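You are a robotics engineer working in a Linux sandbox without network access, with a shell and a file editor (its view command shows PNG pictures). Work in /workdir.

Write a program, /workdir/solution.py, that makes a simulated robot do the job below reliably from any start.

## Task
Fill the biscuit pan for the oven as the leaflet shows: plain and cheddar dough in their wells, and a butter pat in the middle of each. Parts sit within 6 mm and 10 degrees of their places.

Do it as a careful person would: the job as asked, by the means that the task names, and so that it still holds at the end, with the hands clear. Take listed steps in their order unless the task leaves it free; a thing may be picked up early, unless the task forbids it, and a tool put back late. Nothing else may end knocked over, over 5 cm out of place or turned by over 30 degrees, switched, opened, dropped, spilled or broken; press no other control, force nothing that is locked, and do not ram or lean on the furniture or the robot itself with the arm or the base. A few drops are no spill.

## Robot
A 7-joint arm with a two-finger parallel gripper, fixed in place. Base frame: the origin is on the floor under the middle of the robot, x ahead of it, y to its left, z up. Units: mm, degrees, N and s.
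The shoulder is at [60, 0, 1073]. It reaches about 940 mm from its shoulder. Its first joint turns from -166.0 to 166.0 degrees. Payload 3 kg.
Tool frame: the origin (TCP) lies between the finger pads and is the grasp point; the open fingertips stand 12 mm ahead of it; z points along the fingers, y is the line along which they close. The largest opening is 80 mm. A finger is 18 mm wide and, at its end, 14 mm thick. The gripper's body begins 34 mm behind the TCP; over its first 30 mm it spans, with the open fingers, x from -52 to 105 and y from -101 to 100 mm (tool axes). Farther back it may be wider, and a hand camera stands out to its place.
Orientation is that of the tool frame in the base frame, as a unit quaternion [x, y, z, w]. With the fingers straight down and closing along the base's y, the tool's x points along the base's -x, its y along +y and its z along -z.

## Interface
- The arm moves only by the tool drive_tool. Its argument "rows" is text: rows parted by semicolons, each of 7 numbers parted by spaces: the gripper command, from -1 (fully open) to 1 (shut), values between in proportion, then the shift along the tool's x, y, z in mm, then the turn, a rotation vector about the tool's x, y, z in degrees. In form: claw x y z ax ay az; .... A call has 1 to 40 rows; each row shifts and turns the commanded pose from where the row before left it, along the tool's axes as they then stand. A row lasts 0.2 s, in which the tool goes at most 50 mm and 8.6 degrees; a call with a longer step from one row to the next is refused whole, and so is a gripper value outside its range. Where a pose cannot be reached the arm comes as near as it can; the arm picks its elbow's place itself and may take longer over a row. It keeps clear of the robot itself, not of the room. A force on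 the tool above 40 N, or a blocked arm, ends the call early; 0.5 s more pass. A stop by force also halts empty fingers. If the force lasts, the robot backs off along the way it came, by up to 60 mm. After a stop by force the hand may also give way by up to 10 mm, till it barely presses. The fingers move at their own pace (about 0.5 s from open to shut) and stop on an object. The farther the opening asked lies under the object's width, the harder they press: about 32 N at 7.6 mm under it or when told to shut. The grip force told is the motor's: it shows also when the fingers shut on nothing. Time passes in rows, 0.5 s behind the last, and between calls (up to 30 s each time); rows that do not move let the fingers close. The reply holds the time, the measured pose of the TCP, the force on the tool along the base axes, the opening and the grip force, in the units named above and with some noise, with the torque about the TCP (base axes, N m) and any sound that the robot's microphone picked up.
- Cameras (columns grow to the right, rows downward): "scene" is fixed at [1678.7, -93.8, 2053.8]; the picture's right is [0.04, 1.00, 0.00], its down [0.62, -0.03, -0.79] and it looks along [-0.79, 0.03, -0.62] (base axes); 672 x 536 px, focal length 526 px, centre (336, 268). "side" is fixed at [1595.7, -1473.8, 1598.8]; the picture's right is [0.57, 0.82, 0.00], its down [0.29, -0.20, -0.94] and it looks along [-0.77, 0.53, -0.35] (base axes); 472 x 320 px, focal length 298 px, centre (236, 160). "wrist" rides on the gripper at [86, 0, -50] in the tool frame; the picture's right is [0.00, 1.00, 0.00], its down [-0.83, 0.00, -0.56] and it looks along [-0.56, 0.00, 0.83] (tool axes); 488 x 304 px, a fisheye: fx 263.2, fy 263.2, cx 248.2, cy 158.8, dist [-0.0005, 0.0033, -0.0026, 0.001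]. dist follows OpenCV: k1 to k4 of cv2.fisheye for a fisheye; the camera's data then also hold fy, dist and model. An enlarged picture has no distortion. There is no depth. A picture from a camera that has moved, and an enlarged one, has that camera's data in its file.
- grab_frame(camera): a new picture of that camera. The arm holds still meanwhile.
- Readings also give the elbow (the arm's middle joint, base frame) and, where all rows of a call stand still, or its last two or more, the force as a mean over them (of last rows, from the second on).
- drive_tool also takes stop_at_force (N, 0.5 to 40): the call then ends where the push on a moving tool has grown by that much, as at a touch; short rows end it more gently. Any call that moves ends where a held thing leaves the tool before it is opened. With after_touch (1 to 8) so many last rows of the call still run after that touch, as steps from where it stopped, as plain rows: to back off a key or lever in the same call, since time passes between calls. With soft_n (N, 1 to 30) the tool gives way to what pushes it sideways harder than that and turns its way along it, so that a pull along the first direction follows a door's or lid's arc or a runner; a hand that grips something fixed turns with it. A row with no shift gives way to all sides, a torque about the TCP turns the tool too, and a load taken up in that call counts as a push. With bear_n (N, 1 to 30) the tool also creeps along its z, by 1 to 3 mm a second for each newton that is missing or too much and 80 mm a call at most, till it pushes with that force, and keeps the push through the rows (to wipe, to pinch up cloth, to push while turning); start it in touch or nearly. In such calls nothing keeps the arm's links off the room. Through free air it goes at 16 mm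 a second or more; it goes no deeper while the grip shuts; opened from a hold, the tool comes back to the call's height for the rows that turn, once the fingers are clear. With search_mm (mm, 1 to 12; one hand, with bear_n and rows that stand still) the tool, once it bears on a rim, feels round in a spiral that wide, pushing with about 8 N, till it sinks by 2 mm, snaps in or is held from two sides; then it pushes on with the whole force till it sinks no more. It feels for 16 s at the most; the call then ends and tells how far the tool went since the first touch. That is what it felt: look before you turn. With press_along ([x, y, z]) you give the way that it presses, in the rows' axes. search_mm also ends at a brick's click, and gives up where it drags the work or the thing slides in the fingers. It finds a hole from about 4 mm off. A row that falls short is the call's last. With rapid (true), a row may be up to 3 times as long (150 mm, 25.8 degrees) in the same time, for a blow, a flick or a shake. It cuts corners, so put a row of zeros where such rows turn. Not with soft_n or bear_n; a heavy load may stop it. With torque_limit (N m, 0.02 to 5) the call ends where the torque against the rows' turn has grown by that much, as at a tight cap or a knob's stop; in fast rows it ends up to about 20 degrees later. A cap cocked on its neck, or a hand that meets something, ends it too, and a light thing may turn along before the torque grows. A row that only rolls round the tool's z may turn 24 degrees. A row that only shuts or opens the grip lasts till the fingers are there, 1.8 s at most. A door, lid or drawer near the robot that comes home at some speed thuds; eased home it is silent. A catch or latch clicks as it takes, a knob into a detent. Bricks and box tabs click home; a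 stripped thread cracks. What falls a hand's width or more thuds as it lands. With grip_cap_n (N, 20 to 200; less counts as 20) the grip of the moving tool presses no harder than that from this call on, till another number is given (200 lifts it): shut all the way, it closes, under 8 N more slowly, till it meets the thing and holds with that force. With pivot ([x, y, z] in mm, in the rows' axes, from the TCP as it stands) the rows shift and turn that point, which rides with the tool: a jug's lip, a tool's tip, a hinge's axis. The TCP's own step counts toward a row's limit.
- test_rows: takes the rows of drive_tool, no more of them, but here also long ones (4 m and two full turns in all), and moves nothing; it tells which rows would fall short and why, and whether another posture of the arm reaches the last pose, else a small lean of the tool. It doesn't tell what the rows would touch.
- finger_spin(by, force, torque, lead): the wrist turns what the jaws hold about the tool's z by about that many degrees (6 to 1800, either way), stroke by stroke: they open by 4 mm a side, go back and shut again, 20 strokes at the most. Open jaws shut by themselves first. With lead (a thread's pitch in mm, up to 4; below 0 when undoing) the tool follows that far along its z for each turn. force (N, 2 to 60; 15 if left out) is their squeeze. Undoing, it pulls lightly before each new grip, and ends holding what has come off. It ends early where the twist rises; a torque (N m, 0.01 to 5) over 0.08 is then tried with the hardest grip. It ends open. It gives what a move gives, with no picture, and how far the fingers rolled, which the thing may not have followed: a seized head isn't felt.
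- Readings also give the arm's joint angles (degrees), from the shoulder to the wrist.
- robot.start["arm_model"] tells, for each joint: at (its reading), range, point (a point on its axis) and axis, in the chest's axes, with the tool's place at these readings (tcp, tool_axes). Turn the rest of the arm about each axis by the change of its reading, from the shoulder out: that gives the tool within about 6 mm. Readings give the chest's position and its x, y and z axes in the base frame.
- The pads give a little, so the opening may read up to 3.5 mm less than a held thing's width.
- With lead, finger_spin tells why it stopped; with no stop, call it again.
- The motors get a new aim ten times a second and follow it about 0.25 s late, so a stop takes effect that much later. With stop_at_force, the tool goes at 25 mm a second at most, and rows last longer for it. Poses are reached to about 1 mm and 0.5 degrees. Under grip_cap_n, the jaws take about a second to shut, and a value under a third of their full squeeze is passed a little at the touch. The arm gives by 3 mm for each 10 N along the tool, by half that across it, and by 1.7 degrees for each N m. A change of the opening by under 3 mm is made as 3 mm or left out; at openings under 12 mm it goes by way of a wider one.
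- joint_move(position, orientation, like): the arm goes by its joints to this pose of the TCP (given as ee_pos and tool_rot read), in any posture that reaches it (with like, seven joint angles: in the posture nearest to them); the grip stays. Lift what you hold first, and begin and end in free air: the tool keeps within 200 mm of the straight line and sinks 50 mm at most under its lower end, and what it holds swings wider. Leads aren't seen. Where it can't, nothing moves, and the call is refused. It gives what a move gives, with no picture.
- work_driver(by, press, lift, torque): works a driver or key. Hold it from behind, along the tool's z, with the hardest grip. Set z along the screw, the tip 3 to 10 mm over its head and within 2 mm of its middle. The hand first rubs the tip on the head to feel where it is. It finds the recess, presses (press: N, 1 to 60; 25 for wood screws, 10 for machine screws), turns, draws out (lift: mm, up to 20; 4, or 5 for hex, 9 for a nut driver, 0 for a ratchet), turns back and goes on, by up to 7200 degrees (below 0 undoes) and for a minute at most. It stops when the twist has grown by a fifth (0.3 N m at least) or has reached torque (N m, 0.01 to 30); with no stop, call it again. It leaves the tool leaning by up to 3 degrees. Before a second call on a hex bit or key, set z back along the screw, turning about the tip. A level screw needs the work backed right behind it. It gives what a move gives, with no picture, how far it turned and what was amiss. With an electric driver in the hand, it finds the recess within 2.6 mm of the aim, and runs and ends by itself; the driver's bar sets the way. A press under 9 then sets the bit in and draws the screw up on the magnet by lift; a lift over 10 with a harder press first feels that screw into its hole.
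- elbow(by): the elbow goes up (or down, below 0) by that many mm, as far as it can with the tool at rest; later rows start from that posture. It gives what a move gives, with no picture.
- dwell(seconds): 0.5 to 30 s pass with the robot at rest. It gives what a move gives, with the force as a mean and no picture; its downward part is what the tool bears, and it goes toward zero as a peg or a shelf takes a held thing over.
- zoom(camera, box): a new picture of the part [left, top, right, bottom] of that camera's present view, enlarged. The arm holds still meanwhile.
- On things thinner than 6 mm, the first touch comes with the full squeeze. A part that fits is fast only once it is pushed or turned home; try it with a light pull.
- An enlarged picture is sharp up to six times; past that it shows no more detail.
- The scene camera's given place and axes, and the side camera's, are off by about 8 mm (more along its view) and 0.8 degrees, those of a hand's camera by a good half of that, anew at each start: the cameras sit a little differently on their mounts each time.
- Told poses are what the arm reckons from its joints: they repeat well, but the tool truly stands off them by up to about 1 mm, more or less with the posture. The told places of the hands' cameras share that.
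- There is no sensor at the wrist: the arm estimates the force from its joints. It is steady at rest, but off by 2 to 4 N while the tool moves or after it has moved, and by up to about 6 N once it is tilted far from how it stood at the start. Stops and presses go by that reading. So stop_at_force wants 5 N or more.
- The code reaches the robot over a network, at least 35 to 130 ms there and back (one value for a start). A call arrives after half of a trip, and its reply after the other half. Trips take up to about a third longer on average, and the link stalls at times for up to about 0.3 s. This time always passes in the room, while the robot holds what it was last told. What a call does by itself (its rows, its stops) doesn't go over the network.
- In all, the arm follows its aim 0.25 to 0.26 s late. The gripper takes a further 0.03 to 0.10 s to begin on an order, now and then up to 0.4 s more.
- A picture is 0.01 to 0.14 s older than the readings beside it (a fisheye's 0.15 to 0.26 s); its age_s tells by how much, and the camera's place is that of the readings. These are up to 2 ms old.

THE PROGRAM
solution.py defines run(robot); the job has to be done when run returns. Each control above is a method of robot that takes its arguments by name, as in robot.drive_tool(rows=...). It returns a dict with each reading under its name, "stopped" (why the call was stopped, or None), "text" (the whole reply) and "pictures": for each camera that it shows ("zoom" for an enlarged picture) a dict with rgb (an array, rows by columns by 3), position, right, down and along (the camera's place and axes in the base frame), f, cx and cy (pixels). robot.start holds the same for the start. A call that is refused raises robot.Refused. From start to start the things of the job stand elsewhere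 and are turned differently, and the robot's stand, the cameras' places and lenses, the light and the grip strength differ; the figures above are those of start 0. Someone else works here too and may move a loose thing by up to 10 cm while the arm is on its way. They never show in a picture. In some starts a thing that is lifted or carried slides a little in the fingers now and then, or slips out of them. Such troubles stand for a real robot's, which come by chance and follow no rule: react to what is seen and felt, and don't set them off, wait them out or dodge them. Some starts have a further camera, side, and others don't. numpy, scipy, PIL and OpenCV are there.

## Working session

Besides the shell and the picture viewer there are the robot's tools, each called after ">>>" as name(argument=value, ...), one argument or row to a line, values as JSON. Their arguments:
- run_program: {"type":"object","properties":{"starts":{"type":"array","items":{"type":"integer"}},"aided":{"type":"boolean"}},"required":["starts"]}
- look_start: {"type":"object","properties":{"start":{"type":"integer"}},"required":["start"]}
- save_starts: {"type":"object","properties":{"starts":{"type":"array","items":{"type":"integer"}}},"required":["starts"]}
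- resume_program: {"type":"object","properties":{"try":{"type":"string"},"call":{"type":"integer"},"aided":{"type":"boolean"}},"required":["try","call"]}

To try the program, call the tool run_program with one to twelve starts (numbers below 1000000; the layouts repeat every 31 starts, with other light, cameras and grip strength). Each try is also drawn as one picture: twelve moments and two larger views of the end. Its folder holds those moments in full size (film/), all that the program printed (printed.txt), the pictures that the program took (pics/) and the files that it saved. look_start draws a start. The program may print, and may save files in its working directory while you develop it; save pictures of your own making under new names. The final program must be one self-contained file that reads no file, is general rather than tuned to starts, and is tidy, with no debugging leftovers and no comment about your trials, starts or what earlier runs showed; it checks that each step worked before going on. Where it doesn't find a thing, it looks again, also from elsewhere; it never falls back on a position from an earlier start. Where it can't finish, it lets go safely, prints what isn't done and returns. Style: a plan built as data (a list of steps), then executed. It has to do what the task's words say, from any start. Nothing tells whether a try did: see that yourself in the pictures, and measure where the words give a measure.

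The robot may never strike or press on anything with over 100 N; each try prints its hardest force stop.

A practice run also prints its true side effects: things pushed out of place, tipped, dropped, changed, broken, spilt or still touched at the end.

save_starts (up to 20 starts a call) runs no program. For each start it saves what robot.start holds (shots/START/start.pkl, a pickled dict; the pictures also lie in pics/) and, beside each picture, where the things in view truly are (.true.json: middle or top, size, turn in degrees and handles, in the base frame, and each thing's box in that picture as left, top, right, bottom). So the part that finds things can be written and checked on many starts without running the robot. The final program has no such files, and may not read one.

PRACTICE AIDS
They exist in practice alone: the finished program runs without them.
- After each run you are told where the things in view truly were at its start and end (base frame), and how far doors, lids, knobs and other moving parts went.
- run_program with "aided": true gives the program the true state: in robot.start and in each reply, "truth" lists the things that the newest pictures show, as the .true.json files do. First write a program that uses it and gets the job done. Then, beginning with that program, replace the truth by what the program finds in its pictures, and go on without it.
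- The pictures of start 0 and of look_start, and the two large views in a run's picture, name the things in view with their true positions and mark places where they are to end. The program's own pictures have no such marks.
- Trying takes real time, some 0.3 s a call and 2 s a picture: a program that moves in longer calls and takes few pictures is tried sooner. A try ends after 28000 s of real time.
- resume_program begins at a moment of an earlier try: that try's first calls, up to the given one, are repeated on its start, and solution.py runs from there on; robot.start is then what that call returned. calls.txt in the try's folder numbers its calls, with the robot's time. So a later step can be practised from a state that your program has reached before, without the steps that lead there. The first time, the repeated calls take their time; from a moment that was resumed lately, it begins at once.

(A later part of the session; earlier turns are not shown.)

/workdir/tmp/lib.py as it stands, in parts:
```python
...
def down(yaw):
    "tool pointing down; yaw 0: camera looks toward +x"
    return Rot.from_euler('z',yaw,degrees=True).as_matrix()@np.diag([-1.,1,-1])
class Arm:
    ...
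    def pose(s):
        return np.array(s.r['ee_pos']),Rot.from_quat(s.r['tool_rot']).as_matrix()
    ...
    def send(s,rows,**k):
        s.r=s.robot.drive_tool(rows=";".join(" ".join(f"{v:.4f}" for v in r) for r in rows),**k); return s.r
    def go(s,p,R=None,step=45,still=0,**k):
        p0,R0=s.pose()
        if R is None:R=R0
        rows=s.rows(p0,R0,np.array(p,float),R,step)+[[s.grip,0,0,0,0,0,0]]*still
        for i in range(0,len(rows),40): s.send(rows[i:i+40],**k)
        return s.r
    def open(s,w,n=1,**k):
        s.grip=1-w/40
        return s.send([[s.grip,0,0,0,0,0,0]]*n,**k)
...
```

>>> run_program(
  starts=[33],
  aided=true,
)

```text
start 33: the program ran to its end; ended at 57 s after 54 calls; force stops 0; side effects: none; picture: runs/015_start33/film.png
truly, at the start (base frame, mm): cast iron biscuit pan middle [520.0, 404.0, 748.0], turned 0.0 degrees; plain dough round middle [677.0, 196.0, 759.0], turned -101.0 degrees; butter pat middle [371.0, 418.0, 753.0], turned -42.0 degrees; plain dough round middle [774.0, 379.0, 762.0], turned -130.0 degrees; butter pat middle [306.0, 449.0, 753.0], turned 4.0 degrees; cheddar dough round middle [787.0, 200.0, 759.0], turned -148.0 degrees; butter pat middle [360.0, 479.0, 753.0], turned 2.0 degrees; plain dough round middle [774.0, 464.0, 762.0], turned -30.0 degrees; butter pat middle [302.0, 502.0, 753.0], turned 6.0 degrees; cheddar dough round middle [580.0, 207.0, 754.0], turned 169.0 degrees; butter pat middle [357.0, 533.0, 753.0], turned 1.0 degrees; plain dough round middle [709.0, 593.0, 754.0], turned 6.0 degrees; butter pat middle [263.0, 564.0, 750.0], turned 2.0 degrees; cheddar dough round middle [690.0, 507.0, 762.0], turned 120.0 degrees; butter pat middle [353.0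, 587.0, 753.0], turned 0.0 degrees; butter slab middle [330.0, 504.0, 743.0], turned 3.0 degrees
truly, at the end (base frame, mm): cast iron biscuit pan middle [520.0, 404.0, 748.0], turned 0.0 degrees; plain dough round middle [677.0, 196.0, 759.0], turned -101.0 degrees; butter pat middle [371.0, 418.0, 753.0], turned -42.0 degrees; plain dough round middle [774.0, 379.0, 762.0], turned -130.0 degrees; butter pat middle [306.0, 449.0, 753.0], turned 4.0 degrees; cheddar dough round middle [787.0, 200.0, 759.0], turned -148.0 degrees; butter pat middle [360.0, 479.0, 753.0], turned 2.0 degrees; plain dough round middle [774.0, 464.0, 762.0], turned -30.0 degrees; butter pat middle [302.0, 502.0, 753.0], turned 6.0 degrees; cheddar dough round middle [580.0, 207.0, 754.0], turned 169.0 degrees; butter pat middle [357.0, 533.0, 753.0], turned 1.0 degrees; plain dough round middle [709.0, 593.0, 754.0], turned 6.0 degrees; butter pat middle [263.0, 564.0, 750.0], turned 2.0 degrees; cheddar dough round middle [690.0, 507.0, 762.0], turned 120.0 degrees; butter pat middle [353.0, 587.0, 753.0], turned 0.0 degrees; pastry board middle [732.0, 380.0, 744.0], turned 0.0 degrees
```

>>> run_program(
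  starts=[37,40,41,42,44,45],
  aided=true,
)

```text
start 37: the program ran to its end; ended at 55 s after 54 calls; force stops 0; side effects: none; picture: runs/016_start37/film.png
truly, at the start (base frame, mm): cast iron biscuit pan middle [618.0, -117.0, 748.0], turned -45.0 degrees; plain dough round middle [596.0, -376.0, 760.0], turned -26.0 degrees; butter pat middle [478.0, -21.0, 746.0], turned -78.0 degrees; plain dough round middle [780.0, -314.0, 762.0], turned -175.0 degrees; butter pat middle [501.0, 84.0, 753.0], turned -43.0 degrees; cheddar dough round middle [720.0, -374.0, 762.0], turned -125.0 degrees; butter pat middle [560.0, 65.0, 753.0], turned -45.0 degrees; plain dough round middle [878.0, -236.0, 762.0], turned 20.0 degrees; butter pat middle [538.0, 123.0, 753.0], turned -42.0 degrees; cheddar dough round middle [691.0, -285.0, 762.0], turned -25.0 degrees; butter pat middle [597.0, 104.0, 753.0], turned -46.0 degrees; plain dough round middle [751.0, -225.0, 762.0], turned 25.0 degrees; butter pat middle [576.0, 162.0, 753.0], turned -40.0 degrees; cheddar dough round middle [865.0, -118.0, 754.0], turned 1.0 degrees; butter pat middle [635.0, 143.0, 753.0], turned -47.0 degrees
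truly, at the end (base frame, mm): cast iron biscuit pan middle [618.0, -117.0, 748.0], turned -45.0 degrees; plain dough round middle [596.0, -376.0, 760.0], turned -26.0 degrees; butter pat middle [478.0, -21.0, 746.0], turned -78.0 degrees; plain dough round middle [780.0, -314.0, 762.0], turned -175.0 degrees; butter pat middle [501.0, 84.0, 753.0], turned -43.0 degrees; cheddar dough round middle [720.0, -374.0, 762.0], turned -125.0 degrees; butter pat middle [560.0, 65.0, 753.0], turned -45.0 degrees; plain dough round middle [878.0, -236.0, 762.0], turned 20.0 degrees; butter pat middle [538.0, 123.0, 753.0], turned -42.0 degrees; cheddar dough round middle [691.0, -285.0, 762.0], turned -25.0 degrees; butter pat middle [597.0, 104.0, 753.0], turned -46.0 degrees; plain dough round middle [751.0, -225.0, 762.0], turned 25.0 degrees; butter pat middle [576.0, 162.0, 753.0], turned -40.0 degrees; cheddar dough round middle [865.0, -118.0, 754.0], turned 1.0 degrees; butter pat middle [635.0, 143.0, 753.0], turned -47.0 degrees; leaflet middle [890.0, 101.0, 873.0], turned -49.0 degrees

start 40: the program ran to its end; ended at 59 s after 54 calls; force stops 0; side effects: none; picture: runs/016_start40/film.png
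truly, at the start (base frame, mm): cast iron biscuit pan middle [470.0, 354.0, 748.0], turned 0.0 degrees; plain dough round middle [565.0, 128.0, 754.0], turned -42.0 degrees; butter pat middle [296.0, 320.0, 746.0], turned -90.0 degrees; plain dough round middle [727.0, 325.0, 762.0], turned -128.0 degrees; butter pat middle [282.0, 407.0, 753.0], turned -116.0 degrees; cheddar dough round middle [729.0, 184.0, 762.0], turned 86.0 degrees; butter pat middle [323.0, 438.0, 753.0], turned -1.0 degrees; plain dough round middle [736.0, 417.0, 762.0], turned 168.0 degrees; butter pat middle [275.0, 474.0, 753.0], turned 103.0 degrees; cheddar dough round middle [634.0, 256.0, 762.0], turned -90.0 degrees; butter pat middle [323.0, 492.0, 753.0], turned -3.0 degrees; plain dough round middle [636.0, 394.0, 762.0], turned 3.0 degrees; butter pat middle [204.0, 506.0, 746.0], turned -66.0 degrees; cheddar dough round middle [644.0, 478.0, 762.0], turned 163.0 degrees; butter pat middle [323.0, 546.0, 753.0], turned -4.0 degrees; butter slab middle [295.0, 465.0, 743.0], turned 0.0 degrees
truly, at the end (base frame, mm): cast iron biscuit pan middle [470.0, 354.0, 748.0], turned 0.0 degrees; plain dough round middle [565.0, 128.0, 754.0], turned -42.0 degrees; butter pat middle [296.0, 320.0, 746.0], turned -90.0 degrees; plain dough round middle [727.0, 325.0, 762.0], turned -128.0 degrees; butter pat middle [282.0, 407.0, 753.0], turned -116.0 degrees; cheddar dough round middle [729.0, 184.0, 762.0], turned 86.0 degrees; butter pat middle [323.0, 438.0, 753.0], turned -1.0 degrees; plain dough round middle [736.0, 417.0, 762.0], turned 168.0 degrees; butter pat middle [275.0, 474.0, 753.0], turned 103.0 degrees; cheddar dough round middle [634.0, 256.0, 762.0], turned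 -90.0 degrees; butter pat middle [323.0, 492.0, 753.0], turned -3.0 degrees; plain dough round middle [636.0, 394.0, 762.0], turned 3.0 degrees; butter pat middle [204.0, 506.0, 746.0], turned -66.0 degrees; cheddar dough round middle [644.0, 478.0, 762.0], turned 163.0 degrees; butter pat middle [323.0, 546.0, 753.0], turned -4.0 degrees; pastry board middle [685.0, 325.0, 744.0], turned 2.0 degrees

start 41: the program ran to its end; ended at 56 s after 54 calls; force stops 0; side effects: none; picture: runs/016_start41/film.png
truly, at the start (base frame, mm): cast iron biscuit pan middle [520.0, 404.0, 748.0], turned 0.0 degrees; plain dough round middle [763.0, 222.0, 761.0], turned -98.0 degrees; butter pat middle [360.0, 368.0, 746.0], turned 50.0 degrees; plain dough round middle [708.0, 357.0, 762.0], turned 92.0 degrees; butter pat middle [311.0, 439.0, 753.0], turned 176.0 degrees; cheddar dough round middle [780.0, 309.0, 762.0], turned -82.0 degrees; butter pat middle [373.0, 488.0, 753.0], turned -1.0 degrees; plain dough round middle [785.0, 479.0, 762.0], turned -32.0 degrees; butter pat middle [317.0, 515.0, 753.0], turned 2.0 degrees; cheddar dough round middle [693.0, 238.0, 762.0], turned 175.0 degrees; butter pat middle [373.0, 542.0, 753.0], turned -3.0 degrees; plain dough round middle [700.0, 439.0, 762.0], turned 68.0 degrees; butter pat middle [289.0, 568.0, 752.0], turned 69.0 degrees; cheddar dough round middle [739.0, 574.0, 760.0], turned -79.0 degrees; butter pat middle [373.0, 596.0, 753.0], turned -4.0 degrees; butter slab middle [345.0, 515.0, 743.0], turned 0.0 degrees
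truly, at the end (base frame, mm): cast iron biscuit pan middle [520.0, 404.0, 748.0], turned 0.0 degrees; plain dough round middle [763.0, 222.0, 761.0], turned -98.0 degrees; butter pat middle [360.0, 368.0, 746.0], turned 50.0 degrees; plain dough round middle [708.0, 357.0, 762.0], turned 92.0 degrees; cheddar dough round middle [780.0, 309.0, 762.0], turned -82.0 degrees; butter pat middle [373.0, 488.0, 753.0], turned -1.0 degrees; plain dough round middle [785.0, 479.0, 762.0], turned -32.0 degrees; butter pat middle [317.0, 515.0, 753.0], turned 2.0 degrees; cheddar dough round middle [693.0, 238.0, 762.0], turned 175.0 degrees; butter pat middle [373.0, 542.0, 753.0], turned -3.0 degrees; plain dough round middle [700.0, 439.0, 762.0], turned 68.0 degrees; butter pat middle [289.0, 568.0, 752.0], turned 69.0 degrees; cheddar dough round middle [783.0, 606.0, 754.0], turned -96.0 degrees; butter pat middle [373.0, 596.0, 753.0], turned -4.0 degrees; pastry board middle [740.0, 396.0, 744.0], turned -2.0 degrees; leaflet middle [586.0, 753.0, 873.0], turned 4.0 degrees

start 42: the program ran to its end; ended at 52 s after 54 calls; force stops 0; side effects: none; picture: runs/016_start42/film.png
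truly, at the start (base frame, mm): cast iron biscuit pan middle [520.0, 354.0, 748.0], turned 0.0 degrees; plain dough round middle [693.0, 216.0, 762.0], turned -179.0 degrees; butter pat middle [348.0, 367.0, 753.0], turned 164.0 degrees; plain dough round middle [775.0, 344.0, 762.0], turned -129.0 degrees; butter pat middle [303.0, 404.0, 753.0], turned 0.0 degrees; cheddar dough round middle [781.0, 192.0, 762.0], turned -114.0 degrees; butter pat middle [359.0, 430.0, 753.0], turned -2.0 degrees; plain dough round middle [774.0, 429.0, 762.0], turned -29.0 degrees; butter pat middle [303.0, 458.0, 753.0], turned 1.0 degrees; cheddar dough round middle [692.0, 301.0, 762.0], turned 21.0 degrees; butter pat middle [360.0, 484.0, 753.0], turned -3.0 degrees; plain dough round middle [690.0, 386.0, 762.0], turned 71.0 degrees; butter pat middle [317.0, 528.0, 753.0], turned 53.0 degrees; cheddar dough round middle [766.0, 527.0, 759.0], turned 159.0 degrees; butter pat middle [395.0, 553.0, 750.0], turned 12.0 degrees; butter slab middle [331.0, 457.0, 743.0], turned -1.0 degrees
truly, at the end (base frame, mm): cast iron biscuit pan middle [520.0, 354.0, 748.0], turned 0.0 degrees; plain dough round middle [693.0, 216.0, 762.0], turned -179.0 degrees; plain dough round middle [775.0, 344.0, 762.0], turned -129.0 degrees; cheddar dough round middle [781.0, 192.0, 762.0], turned -114.0 degrees; plain dough round middle [774.0, 429.0, 762.0], turned -29.0 degrees; cheddar dough round middle [692.0, 301.0, 762.0], turned 21.0 degrees; plain dough round middle [690.0, 386.0, 762.0], turned 71.0 degrees; cheddar dough round middle [795.0, 569.0, 754.0], turned 177.0 degrees; pastry board middle [733.0, 344.0, 744.0], turned 1.0 degrees; holder plate middle [920.0, 465.0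, 763.0], turned 0.0 degrees; cork coaster middle [920.0, 465.0, 746.0], turned 180.0 degrees; blue measuring spoon middle [885.0, 335.0, 745.0], turned -90.0 degrees; leaflet middle [540.0, 683.0, 873.0], turned 1.0 degrees; yellow measuring spoon middle [887.0, 288.0, 745.0], turned -90.0 degrees; white sifter middle [995.0, 372.0, 744.0], turned 180.0 degrees; green measuring spoon middle [890.0, 237.0, 746.0], turned -90.0 degrees

start 44: the program ran to its end; ended at 52 s after 54 calls; force stops 0; side effects: none; picture: runs/016_start44/film.png
truly, at the start (base frame, mm): cast iron biscuit pan middle [548.0, -46.0, 748.0], turned -45.0 degrees; plain dough round middle [534.0, -289.0, 762.0], turned 58.0 degrees; butter pat middle [465.0, 78.0, 753.0], turned -45.0 degrees; plain dough round middle [710.0, -244.0, 762.0], turned -175.0 degrees; butter pat middle [444.0, 137.0, 753.0], turned -44.0 degrees; cheddar dough round middle [623.0, -337.0, 762.0], turned -33.0 degrees; butter pat middle [503.0, 117.0, 753.0], turned -46.0 degrees; plain dough round middle [770.0, -184.0, 762.0], turned -75.0 degrees; butter pat middle [482.0, 175.0, 753.0], turned -43.0 degrees; cheddar dough round middle [853.0, -88.0, 754.0], turned -106.0 degrees; butter pat middle [541.0, 155.0, 753.0], turned -48.0 degrees; plain dough round middle [725.0, -85.0, 762.0], turned 27.0 degrees; butter pat middle [619.0, 281.0, 746.0], turned 19.0 degrees; cheddar dough round middle [790.0, -293.0, 760.0], turned 48.0 degrees; butter pat middle [579.0, 193.0, 753.0], turned -49.0 degrees; butter slab middle [502.0, 156.0, 743.0], turned -45.0 degrees
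truly, at the end (base frame, mm): cast iron biscuit pan middle [548.0, -46.0, 748.0], turned -45.0 degrees; plain dough round middle [534.0, -289.0, 762.0], turned 58.0 degrees; butter pat middle [465.0, 78.0, 753.0], turned -45.0 degrees; plain dough round middle [710.0, -244.0, 762.0], turned -175.0 degrees; cheddar dough round middle [623.0, -337.0, 762.0], turned -33.0 degrees; butter pat middle [503.0, 117.0, 753.0], turned -46.0 degrees; plain dough round middle [770.0, -184.0, 762.0], turned -75.0 degrees; cheddar dough round middle [853.0, -88.0, 754.0], turned -106.0 degrees; plain dough round middle [725.0, -85.0, 762.0], turned 27.0 degrees; butter pat middle [619.0, 281.0, 746.0], turned 19.0 degrees; cheddar dough round middle [790.0, -293.0, 760.0], turned 48.0 degrees; blue measuring spoon middle [791.0, -319.0, 745.0], turned -135.0 degrees; yellow measuring spoon middle [760.0, -353.0, 745.0], turned -135.0 degrees; green measuring spoon middle [726.0, -391.0, 746.0], turned -135.0 degrees; holder plate middle [909.0, -251.0, 763.0], turned -45.0 degrees; pastry board middle [680.0, -214.0, 744.0], turned -45.0 degrees

start 45: the program ran to its end; ended at 58 s after 54 calls; force stops 0; side effects: none; picture: runs/016_start45/film.png
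truly, at the start (base frame, mm): cast iron biscuit pan middle [370.0, 455.0, 748.0], turned 0.0 degrees; plain dough round middle [636.0, 256.0, 761.0], turned -5.0 degrees; butter pat middle [211.0, 488.0, 753.0], turned 3.0 degrees; plain dough round middle [557.0, 640.0, 754.0], turned -168.0 degrees; butter pat middle [154.0, 511.0, 753.0], turned 4.0 degrees; cheddar dough round middle [530.0, 267.0, 762.0], turned 64.0 degrees; butter pat middle [208.0, 542.0, 753.0], turned 2.0 degrees; plain dough round middle [624.0, 514.0, 762.0], turned -30.0 degrees; butter pat middle [150.0, 565.0, 753.0], turned 6.0 degrees; cheddar dough round middle [540.0, 387.0, 762.0], turned 20.0 degrees; butter pat middle [205.0, 596.0, 753.0], turned 1.0 degrees; plain dough round middle [540.0, 472.0, 762.0], turned 70.0 degrees; butter pat middle [168.0, 722.0, 746.0], turned -139.0 degrees; cheddar dough round middle [540.0, 557.0, 762.0], turned 120.0 degrees; butter pat middle [201.0, 650.0, 753.0], turned 0.0 degrees; pastry board middle [582.0, 430.0, 744.0], turned 0.0 degrees
truly, at the end (base frame, mm): cast iron biscuit pan middle [370.0, 455.0, 748.0], turned 0.0 degrees; plain dough round middle [636.0, 256.0, 761.0], turned -5.0 degrees; butter pat middle [211.0, 488.0, 753.0], turned 3.0 degrees; plain dough round middle [557.0, 640.0, 754.0], turned -168.0 degrees; butter pat middle [154.0, 511.0, 753.0], turned 4.0 degrees; cheddar dough round middle [530.0, 267.0, 762.0], turned 64.0 degrees; butter pat middle [208.0, 542.0, 753.0], turned 2.0 degrees; plain dough round middle [624.0, 514.0, 762.0], turned -30.0 degrees; butter pat middle [150.0, 565.0, 753.0], turned 6.0 degrees; cheddar dough round middle [540.0, 387.0, 762.0], turned 20.0 degrees; butter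 pat middle [205.0, 596.0, 753.0], turned 1.0 degrees; plain dough round middle [540.0, 472.0, 762.0], turned 70.0 degrees; cheddar dough round middle [540.0, 557.0, 762.0], turned 120.0 degrees; butter pat middle [201.0, 650.0, 753.0], turned 0.0 degrees; pastry board middle [582.0, 430.0, 744.0], turned 0.0 degrees; holder plate middle [770.0, 565.0, 763.0], turned 0.0 degrees
```

```bash
cd /workdir; python3 - <<'E'
import pickle,cv2,numpy as np,glob
rows=[]
for f in sorted(glob.glob('runs/01[56]_*/log.pkl')):
    L=pickle.load(open(f,'rb'))
    g=[cv2.resize(l['cam']['rgb'],(200,200),interpolation=cv2.INTER_AREA)[...,::-1] for l in L if l['tag']=='close']
    g=g[0:1]+g[5:6]+g[7:]+[cv2.resize(L[2]['cam']['rgb'],(200,200),interpolation=cv2.INTER_AREA)[...,::-1]]
    rows.append(np.hstack(g))
cv2.imwrite('tmp/a.png',np.vstack(rows))
E
```

```text
(no output)
```

View /workdir/tmp/a.png

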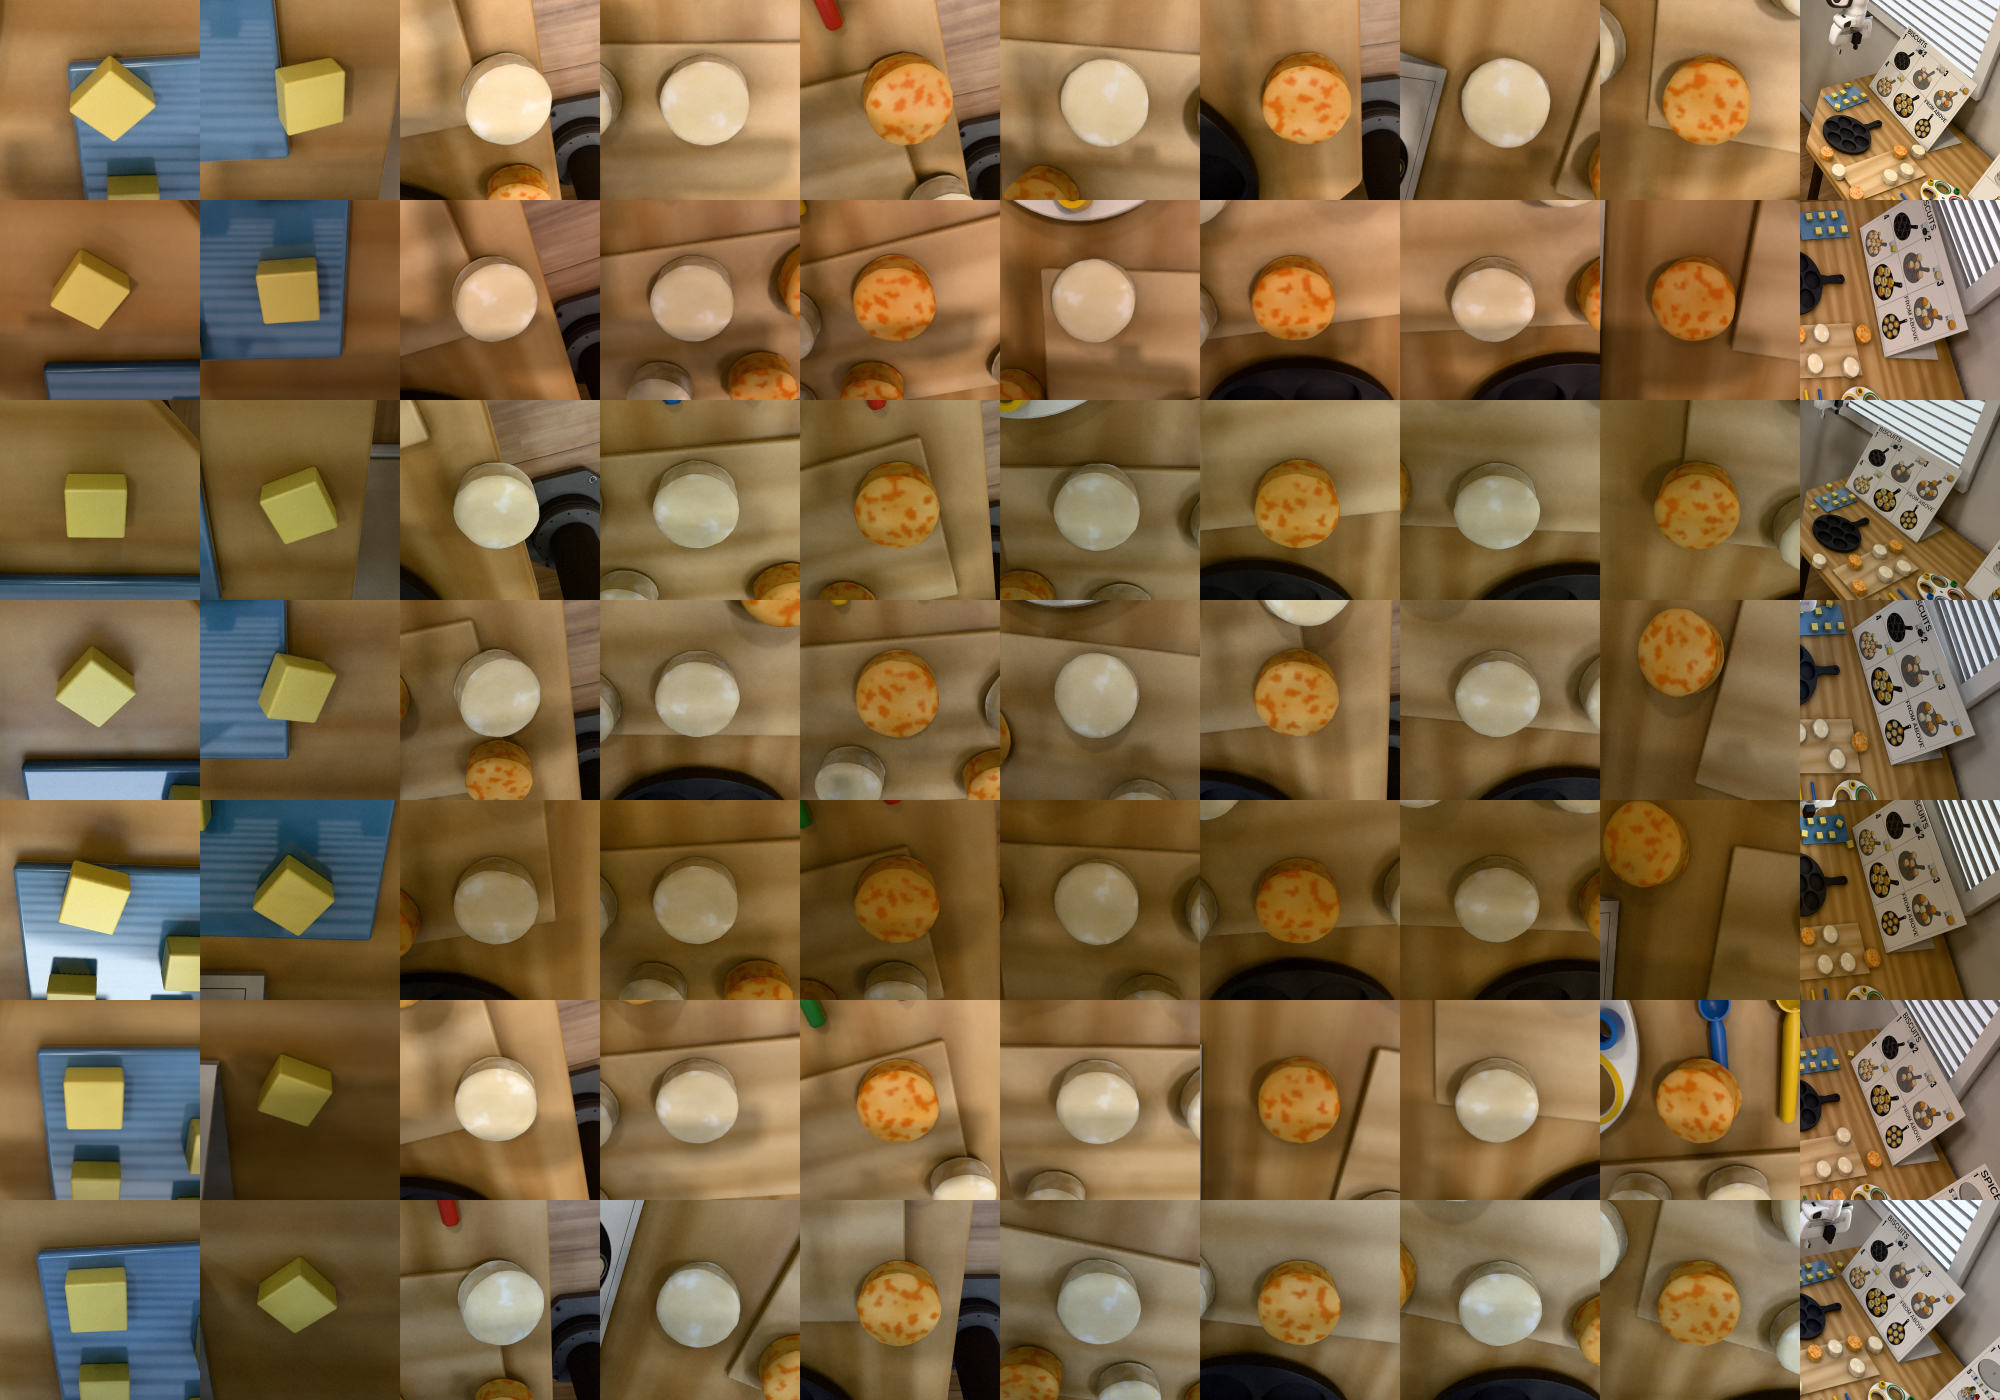

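```bash
cd /workdir; python3 - <<'E'
import pickle,numpy as np
for f,c0 in (('runs/016_start41/log.pkl',(760,590)),('runs/016_start42/log.pkl',(780,548))):
    L=pickle.load(open(f,'rb'))
    for l in L:
        T=[t for t in l['truth'] if 'cheddar' in t['name'] and np.hypot(t['centre'][0]-c0[0],t['centre'][1]-c0[1])<50]
        print(l['tag'],l['pos'],[(t['centre'],t['tilt'],t['yaw']) for t in T])
E
tail -12 runs/016_start41/calls.txt | cut -c1-220
```

```text
scene [449.9, 288.3, 1015.9] [([739.0, 574.0, 760.0], 15, -79.0)]
wrist0 [449.9, 288.3, 1015.9] [([739.0, 574.0, 760.0], 15, -79.0)]
leaflet [449.9, 288.3, 1015.9] [([739.0, 574.0, 760.0], 15, -79.0)]
v0 [520.1, 300.1, 978.4] [([739.0, 574.0, 760.0], 15, -79.0)]
v1 [531.2, 379.9, 978.3] [([739.0, 574.0, 760.0], 15, -79.0)]
v2 [493.3, 359.9, 870.8] [([739.0, 574.0, 760.0], 15, -79.0)]
v3 [720.4, 318.8, 979.2] [([739.0, 574.0, 760.0], 15, -79.0)]
v4 [546.2, 359.6, 871.1] [([739.0, 574.0, 760.0], 15, -79.0)]
v5 [509.1, 439.0, 978.3] [([739.0, 574.0, 760.0], 15, -79.0)]
v6 [329.2, 429.8, 978.3] [([739.0, 574.0, 760.0], 15, -79.0)]
close [359.7, 367.8, 820.4] [([739.0, 574.0, 760.0], 15, -79.0)]
close [311.2, 439.9, 828.8] [([739.0, 574.0, 760.0], 15, -79.0)]
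close [373.6, 487.8, 827.9] [([739.0, 574.0, 760.0], 15, -79.0)]
close [316.6, 515.0, 827.5] [([739.0, 574.0, 760.0], 15, -79.0)]
close [373.5, 542.1, 828.3] [([739.0, 574.0, 760.0], 15, -79.0)]
close [288.4, 567.8, 826.9] [([739.0, 574.0, 760.0], 15, -79.0)]
close [373.6, 595.7, 827.2] [([739.0, 574.0, 760.0], 15, -79.0)]
close [762.0, 220.5, 861.9] [([739.0, 574.0, 760.0], 15, -79.0)]
close [708.1, 357.5, 862.3] [([739.0, 574.0, 760.0], 15, -79.0)]
close [774.6, 306.8, 861.6] [([739.0, 574.0, 760.0], 15, -79.0)]
close [749.7, 455.8, 853.9] [([739.0, 574.0, 760.0], 15, -79.0)]
close [693.1, 238.3, 862.3] [([739.0, 574.0, 760.0], 15, -79.0)]
close [697.6, 437.9, 862.0] [([739.0, 574.0, 760.0], 15, -79.0)]
close [706.6, 545.9, 851.3] [([781.0, 604.0, 754.0], 0, -96.0)]
scene [406.4, 264.7, 1042.0] [([766.0, 527.0, 759.0], 13, 159.0)]
wrist0 [406.4, 264.7, 1042.0] [([766.0, 527.0, 759.0], 13, 159.0)]
leaflet [406.4, 264.7, 1042.0] [([766.0, 527.0, 759.0], 13, 159.0)]
v0 [519.5, 250.3, 978.0] [([766.0, 527.0, 759.0], 13, 159.0)]
v1 [530.3, 329.6, 978.3] [([766.0, 527.0, 759.0], 13, 159.0)]
v2 [493.1, 309.6, 870.4] [([766.0, 527.0, 759.0], 13, 159.0)]
v3 [719.3, 269.6, 978.4] [([766.0, 527.0, 759.0], 13, 159.0)]
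v4 [546.3, 308.9, 871.0] [([766.0, 527.0, 759.0], 13, 159.0)]
v5 [509.5, 388.7, 978.5] [([766.0, 527.0, 759.0], 13, 159.0)]
v6 [329.9, 378.9, 977.7] [([766.0, 527.0, 759.0], 13, 159.0)]
close [347.7, 366.6, 828.4] [([766.0, 527.0, 759.0], 13, 159.0)]
close [303.2, 404.8, 828.1] [([766.0, 527.0, 759.0], 13, 159.0)]
close [358.8, 429.3, 827.0] [([766.0, 527.0, 759.0], 13, 159.0)]
close [303.3, 458.2, 828.4] [([766.0, 527.0, 759.0], 13, 159.0)]
close [360.0, 484.5, 828.2] [([766.0, 527.0, 759.0], 13, 159.0)]
close [317.1, 527.5, 828.1] [([766.0, 527.0, 759.0], 13, 159.0)]
close [395.2, 552.8, 824.5] [([766.0, 527.0, 759.0], 13, 159.0)]
close [692.7, 215.8, 862.0] [([766.0, 527.0, 759.0], 13, 159.0)]
close [764.7, 339.8, 861.1] [([766.0, 527.0, 759.0], 13, 159.0)]
close [781.8, 192.3, 861.9] [([766.0, 527.0, 759.0], 13, 159.0)]
close [750.9, 415.4, 857.2] [([766.0, 527.0, 759.0], 13, 159.0)]
close [692.1, 300.6, 862.9] [([766.0, 527.0, 759.0], 13, 159.0)]
close [689.1, 386.5, 861.5] [([766.0, 527.0, 759.0], 13, 159.0)]
close [732.7, 500.8, 849.4] [([795.0, 569.0, 754.0], 0, 177.0)]
43 46.2 s drive_tool
44 46.3 s zoom
45 47.8 s drive_tool
46 47.9 s zoom
47 49.7 s drive_tool
48 49.8 s zoom
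49 52.0 s drive_tool
50 52.1 s zoom
51 54.1 s drive_tool
52 54.2 s zoom
53 56.1 s drive_tool
54 56.2 s zoom
```

View /workdir/runs/016_start41/film.png

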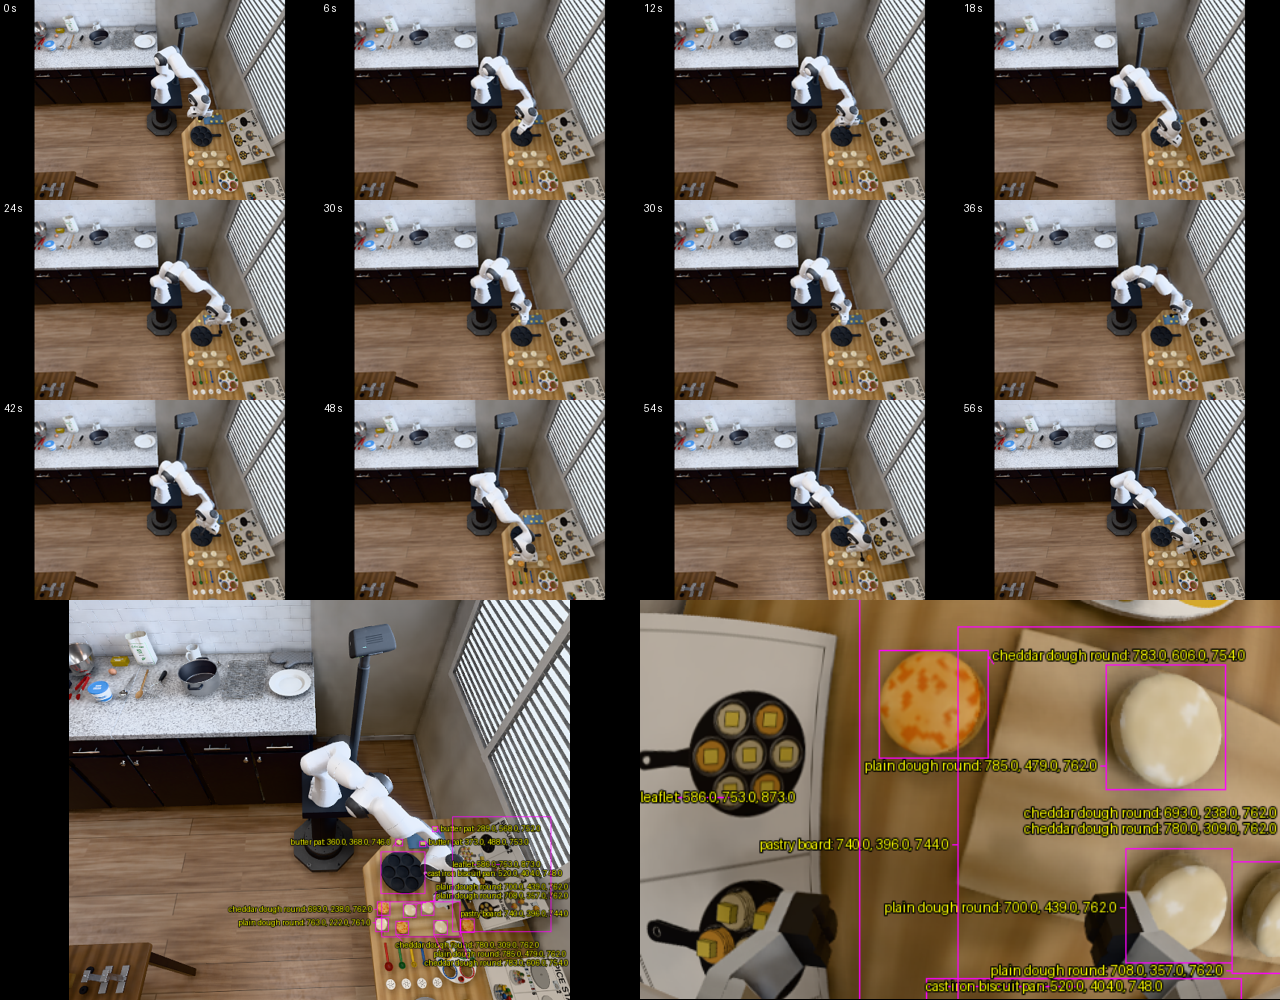

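```bash
cd /workdir; cat tmp/lib.py > solution.py; cat >> solution.py <<'E'
def run(robot):
    a=Arm(robot)
    T=robot.start['truth']
    last={i:t['centre'] for i,t in enumerate(T)}
    def chk(tag):
        for t in a.r['truth']:
            d=min((np.linalg.norm(np.array(t['centre'])-c),i) for i,c in last.items() if T[i]['name']==t['name']) if any(u['name']==t['name'] for u in T) else (0,0)
            if d[0]>1.8:
                print(tag,'t',a.r['t'],'tcp',a.r['ee_pos'],t['name'],last[d[1]],'->',t['centre'],t['yaw'],t['tilt']); last[d[1]]=t['centre']
    a.go([500,300,950],down(110)); a.go([520,320,950],down(190))
    D=[t for t in T if 'dough' in t['name']]
    D.sort(key=lambda t:('ched' in t['name'],math.hypot(t['centre'][0]-60,t['centre'][1])))
    for k,t in enumerate(D):
        c=np.array(t['centre']); az=math.degrees(math.atan2(c[1],c[0]-60)); r=math.hypot(c[0]-60,c[1])
        ln=float(np.clip((r-770)/4,0,25)); ax=np.array([math.sin(math.radians(az)),-math.cos(math.radians(az)),0])
        R=Rot.from_rotvec(ax*ln,degrees=True).as_matrix()@down(az+170)
        for h in (220,180,150,120,100,80,60,45):
            a.go(c-R[:,2]*h,R); chk(f'{k} h{h}')
        a.r=robot.dwell(seconds=2); chk(f'{k} dwell')
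        a.go(c-R[:,2]*220,R)
E
```

```text
(no output)
```

>>> run_program(
  starts=[41,42],
  aided=true,
)

```text
start 41: the program ran to its end; ended at 89 s after 72 calls; force stops 0; side effects: none; picture: runs/017_start41/film.png
truly, at the start (base frame, mm): cast iron biscuit pan middle [520.0, 404.0, 748.0], turned 0.0 degrees; plain dough round middle [763.0, 222.0, 761.0], turned -98.0 degrees; butter pat middle [360.0, 368.0, 746.0], turned 50.0 degrees; plain dough round middle [708.0, 357.0, 762.0], turned 92.0 degrees; butter pat middle [311.0, 439.0, 753.0], turned 176.0 degrees; cheddar dough round middle [780.0, 309.0, 762.0], turned -82.0 degrees; butter pat middle [373.0, 488.0, 753.0], turned -1.0 degrees; plain dough round middle [785.0, 479.0, 762.0], turned -32.0 degrees; butter pat middle [317.0, 515.0, 753.0], turned 2.0 degrees; cheddar dough round middle [693.0, 238.0, 762.0], turned 175.0 degrees; butter pat middle [373.0, 542.0, 753.0], turned -3.0 degrees; plain dough round middle [700.0, 439.0, 762.0], turned 68.0 degrees; butter pat middle [289.0, 568.0, 752.0], turned 69.0 degrees; cheddar dough round middle [739.0, 574.0, 760.0], turned -79.0 degrees; butter pat middle [373.0, 596.0, 753.0], turned -4.0 degrees; butter slab middle [345.0, 515.0, 743.0], turned 0.0 degrees
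truly, at the end (base frame, mm): cast iron biscuit pan middle [520.0, 404.0, 748.0], turned 0.0 degrees; plain dough round middle [763.0, 222.0, 761.0], turned -98.0 degrees; butter pat middle [360.0, 368.0, 746.0], turned 50.0 degrees; plain dough round middle [708.0, 357.0, 762.0], turned 92.0 degrees; butter pat middle [311.0, 439.0, 753.0], turned 176.0 degrees; cheddar dough round middle [780.0, 309.0, 762.0], turned -82.0 degrees; butter pat middle [373.0, 488.0, 753.0], turned -1.0 degrees; plain dough round middle [785.0, 479.0, 762.0], turned -32.0 degrees; butter pat middle [317.0, 515.0, 753.0], turned 2.0 degrees; cheddar dough round middle [693.0, 238.0, 762.0], turned 175.0 degrees; butter pat middle [373.0, 542.0, 753.0], turned -3.0 degrees; plain dough round middle [700.0, 439.0, 762.0], turned 68.0 degrees; butter pat middle [289.0, 568.0, 752.0], turned 69.0 degrees; cheddar dough round middle [739.0, 574.0, 760.0], turned -79.0 degrees; butter pat middle [373.0, 596.0, 753.0], turned -4.0 degrees; pastry board middle [740.0, 396.0, 744.0], turned -2.0 degrees

start 42: the program ran to its end; ended at 84 s after 72 calls; force stops 0; side effects: none; picture: runs/017_start42/film.png
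truly, at the start (base frame, mm): cast iron biscuit pan middle [520.0, 354.0, 748.0], turned 0.0 degrees; plain dough round middle [693.0, 216.0, 762.0], turned -179.0 degrees; butter pat middle [348.0, 367.0, 753.0], turned 164.0 degrees; plain dough round middle [775.0, 344.0, 762.0], turned -129.0 degrees; butter pat middle [303.0, 404.0, 753.0], turned 0.0 degrees; cheddar dough round middle [781.0, 192.0, 762.0], turned -114.0 degrees; butter pat middle [359.0, 430.0, 753.0], turned -2.0 degrees; plain dough round middle [774.0, 429.0, 762.0], turned -29.0 degrees; butter pat middle [303.0, 458.0, 753.0], turned 1.0 degrees; cheddar dough round middle [692.0, 301.0, 762.0], turned 21.0 degrees; butter pat middle [360.0, 484.0, 753.0], turned -3.0 degrees; plain dough round middle [690.0, 386.0, 762.0], turned 71.0 degrees; butter pat middle [317.0, 528.0, 753.0], turned 53.0 degrees; cheddar dough round middle [766.0, 527.0, 759.0], turned 159.0 degrees; butter pat middle [395.0, 553.0, 750.0], turned 12.0 degrees; butter slab middle [331.0, 457.0, 743.0], turned -1.0 degrees
truly, at the end (base frame, mm): cast iron biscuit pan middle [520.0, 354.0, 748.0], turned 0.0 degrees; plain dough round middle [693.0, 216.0, 762.0], turned -179.0 degrees; butter pat middle [348.0, 367.0, 753.0], turned 164.0 degrees; plain dough round middle [775.0, 344.0, 762.0], turned -129.0 degrees; butter pat middle [303.0, 404.0, 753.0], turned 0.0 degrees; cheddar dough round middle [781.0, 192.0, 762.0], turned -114.0 degrees; butter pat middle [359.0, 430.0, 753.0], turned -2.0 degrees; plain dough round middle [774.0, 429.0, 762.0], turned -29.0 degrees; butter pat middle [303.0, 458.0, 753.0], turned 1.0 degrees; cheddar dough round middle [692.0, 301.0, 762.0], turned 21.0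 degrees; butter pat middle [360.0, 484.0, 753.0], turned -3.0 degrees; plain dough round middle [690.0, 386.0, 762.0], turned 71.0 degrees; butter pat middle [317.0, 528.0, 753.0], turned 53.0 degrees; cheddar dough round middle [766.0, 527.0, 759.0], turned 159.0 degrees; butter pat middle [395.0, 553.0, 750.0], turned 12.0 degrees; pastry board middle [733.0, 344.0, 744.0], turned 1.0 degrees
```

```bash
cd /workdir; cat tmp/lib.py > solution.py; cat >> solution.py <<'E'
def run(robot):
    robot.start=robot.dwell(seconds=3)
    a=Arm(robot)
    def chk(tag):
        print(tag,a.r['t'],a.r['ee_pos'],a.r['force'],a.r['joint angles'],[(t['centre'],t['tilt']) for t in a.r['truth'] if 'ched' in t['name'] and t['centre'][1]>500])
    chk('dwell')
    c=np.array([739,574,760.]); az=math.degrees(math.atan2(c[1],c[0]-60)); ax=np.array([math.sin(math.radians(az)),-math.cos(math.radians(az)),0])
    R=Rot.from_rotvec(ax*25,degrees=True).as_matrix()@down(az+150)
    p0,R0=a.pose()
    for row in a.rows(p0,R0,c-R[:,2]*100,R,step=20):
        a.send([row]); chk('step')
    for i in range(3):
        a.r=robot.dwell(seconds=.5); chk('wait')
E
```

```text
(no output)
```

>>> resume_program(
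  try="016_start41",
  call=52,
  aided=true,
)

```text
start 41: the program ran to its end; ended at 66 s after 10 calls; force stops 0; side effects: none; picture: runs/018_start41/film.png
truly, at the start (base frame, mm): cast iron biscuit pan middle [520.0, 404.0, 748.0], turned 0.0 degrees; plain dough round middle [763.0, 222.0, 761.0], turned -98.0 degrees; butter pat middle [360.0, 368.0, 746.0], turned 50.0 degrees; plain dough round middle [708.0, 357.0, 762.0], turned 92.0 degrees; butter pat middle [311.0, 439.0, 753.0], turned 176.0 degrees; cheddar dough round middle [780.0, 309.0, 762.0], turned -82.0 degrees; butter pat middle [373.0, 488.0, 753.0], turned -1.0 degrees; plain dough round middle [785.0, 479.0, 762.0], turned -32.0 degrees; butter pat middle [317.0, 515.0, 753.0], turned 2.0 degrees; cheddar dough round middle [693.0, 238.0, 762.0], turned 175.0 degrees; butter pat middle [373.0, 542.0, 753.0], turned -3.0 degrees; plain dough round middle [700.0, 439.0, 762.0], turned 68.0 degrees; butter pat middle [289.0, 568.0, 752.0], turned 69.0 degrees; cheddar dough round middle [739.0, 574.0, 760.0], turned -79.0 degrees; butter pat middle [373.0, 596.0, 753.0], turned -4.0 degrees; butter slab middle [345.0, 515.0, 743.0], turned 0.0 degrees
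truly, at the end (base frame, mm): cast iron biscuit pan middle [520.0, 404.0, 748.0], turned 0.0 degrees; plain dough round middle [763.0, 222.0, 761.0], turned -98.0 degrees; butter pat middle [360.0, 368.0, 746.0], turned 50.0 degrees; plain dough round middle [708.0, 357.0, 762.0], turned 92.0 degrees; cheddar dough round middle [780.0, 309.0, 762.0], turned -82.0 degrees; butter pat middle [373.0, 488.0, 753.0], turned -1.0 degrees; plain dough round middle [785.0, 479.0, 762.0], turned -32.0 degrees; butter pat middle [317.0, 515.0, 753.0], turned 2.0 degrees; cheddar dough round middle [693.0, 238.0, 762.0], turned 175.0 degrees; butter pat middle [373.0, 542.0, 753.0], turned -3.0 degrees; plain dough round middle [700.0, 439.0, 762.0], turned 68.0 degrees; butter pat middle [289.0, 568.0, 752.0], turned 69.0 degrees; cheddar dough round middle [814.0, 624.0, 754.0], turned -96.0 degrees; butter pat middle [373.0, 596.0, 753.0], turned -4.0 degrees; pastry board middle [740.0, 396.0, 744.0], turned -2.0 degrees; leaflet middle [586.0, 753.0, 873.0], turned 4.0 degrees
dwell 57.9 [697.8, 437.4, 862.2] [-0.4, -0.4, 1.9] [19.8, 57.8, 23.7, 64.0, -22.7, 61.0, -140.4] [([739.0, 574.0, 760.0], 15)]
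step 58.7 [699.3, 455.3, 860.9] [0.2, 0.0, 0.9] [20.5, 58.0, 23.8, 65.1, -23.8, 56.1, -139.7] [([739.0, 574.0, 760.0], 15)]
step 59.5 [701.0, 473.8, 858.8] [0.4, -0.3, -0.2] [21.4, 58.5, 23.6, 65.6, -25.1, 51.1, -139.0] [([739.0, 574.0, 760.0], 15)]
step 60.4 [702.1, 492.0, 856.9] [0.0, -1.4, 0.0] [22.4, 59.3, 23.4, 65.8, -26.4, 46.0, -138.1] [([739.0, 574.0, 760.0], 15)]
step 61.2 [703.6, 510.0, 855.8] [1.1, 0.5, 0.7] [23.6, 60.3, 22.8, 65.5, -27.8, 41.4, -137.1] [([739.0, 574.0, 760.0], 15)]
step 62.0 [705.1, 528.1, 853.9] [0.2, 1.0, 0.9] [24.8, 61.9, 22.5, 64.3, -29.1, 37.0, -136.8] [([780.0, 604.0, 754.0], 0)]
step 63.0 [706.6, 546.8, 851.0] [-0.1, -0.8, 0.8] [26.3, 64.1, 21.9, 62.1, -30.3, 33.3, -136.1] [([814.0, 624.0, 754.0], 0)]
wait 64.1 [706.6, 546.8, 851.1] [-0.1, -0.7, 0.8] [26.3, 64.0, 21.9, 62.1, -30.3, 33.2, -136.1] [([814.0, 624.0, 754.0], 0)]
wait 65.2 [706.6, 546.8, 851.1] [-0.1, -0.8, 0.8] [26.3, 64.0, 21.9, 62.1, -30.3, 33.2, -136.1] [([814.0, 624.0, 754.0], 0)]
wait 66.3 [706.6, 546.8, 851.1] [-0.1, -0.7, 0.8] [26.3, 64.0, 21.9, 62.1, -30.3, 33.2, -136.1] [([814.0, 624.0, 754.0], 0)]
```

```bash
cd /workdir; python3 - <<'E'
s=open('solution.py').read()
i=s.index("    for row in a.rows(p0,R0,c-R")
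s=s[:i]+'''    rows=a.rows(p0,R0,c-R[:,2]*100,R,step=20)
    a.send(rows[:4]); chk('step')
    a.r=robot.dwell(seconds=2); chk('wait')
    a.send(rows[4:5]); chk('step')
    for i in range(8):
        r=robot.grab_frame(camera='wrist'); print(r.get('taken'),[(t['centre'],t['tilt'],t['yaw']) for t in r['truth'] if 'ched' in t['name'] and t['centre'][1]>500])
    for i in range(2):
        a.r=robot.dwell(seconds=1); chk('wait')
    a.send(rows[5:6]); chk('step')
    a.r=robot.dwell(seconds=1); chk('wait')
'''
open('solution.py','w').write(s)
E
```

```text
(no output)
```

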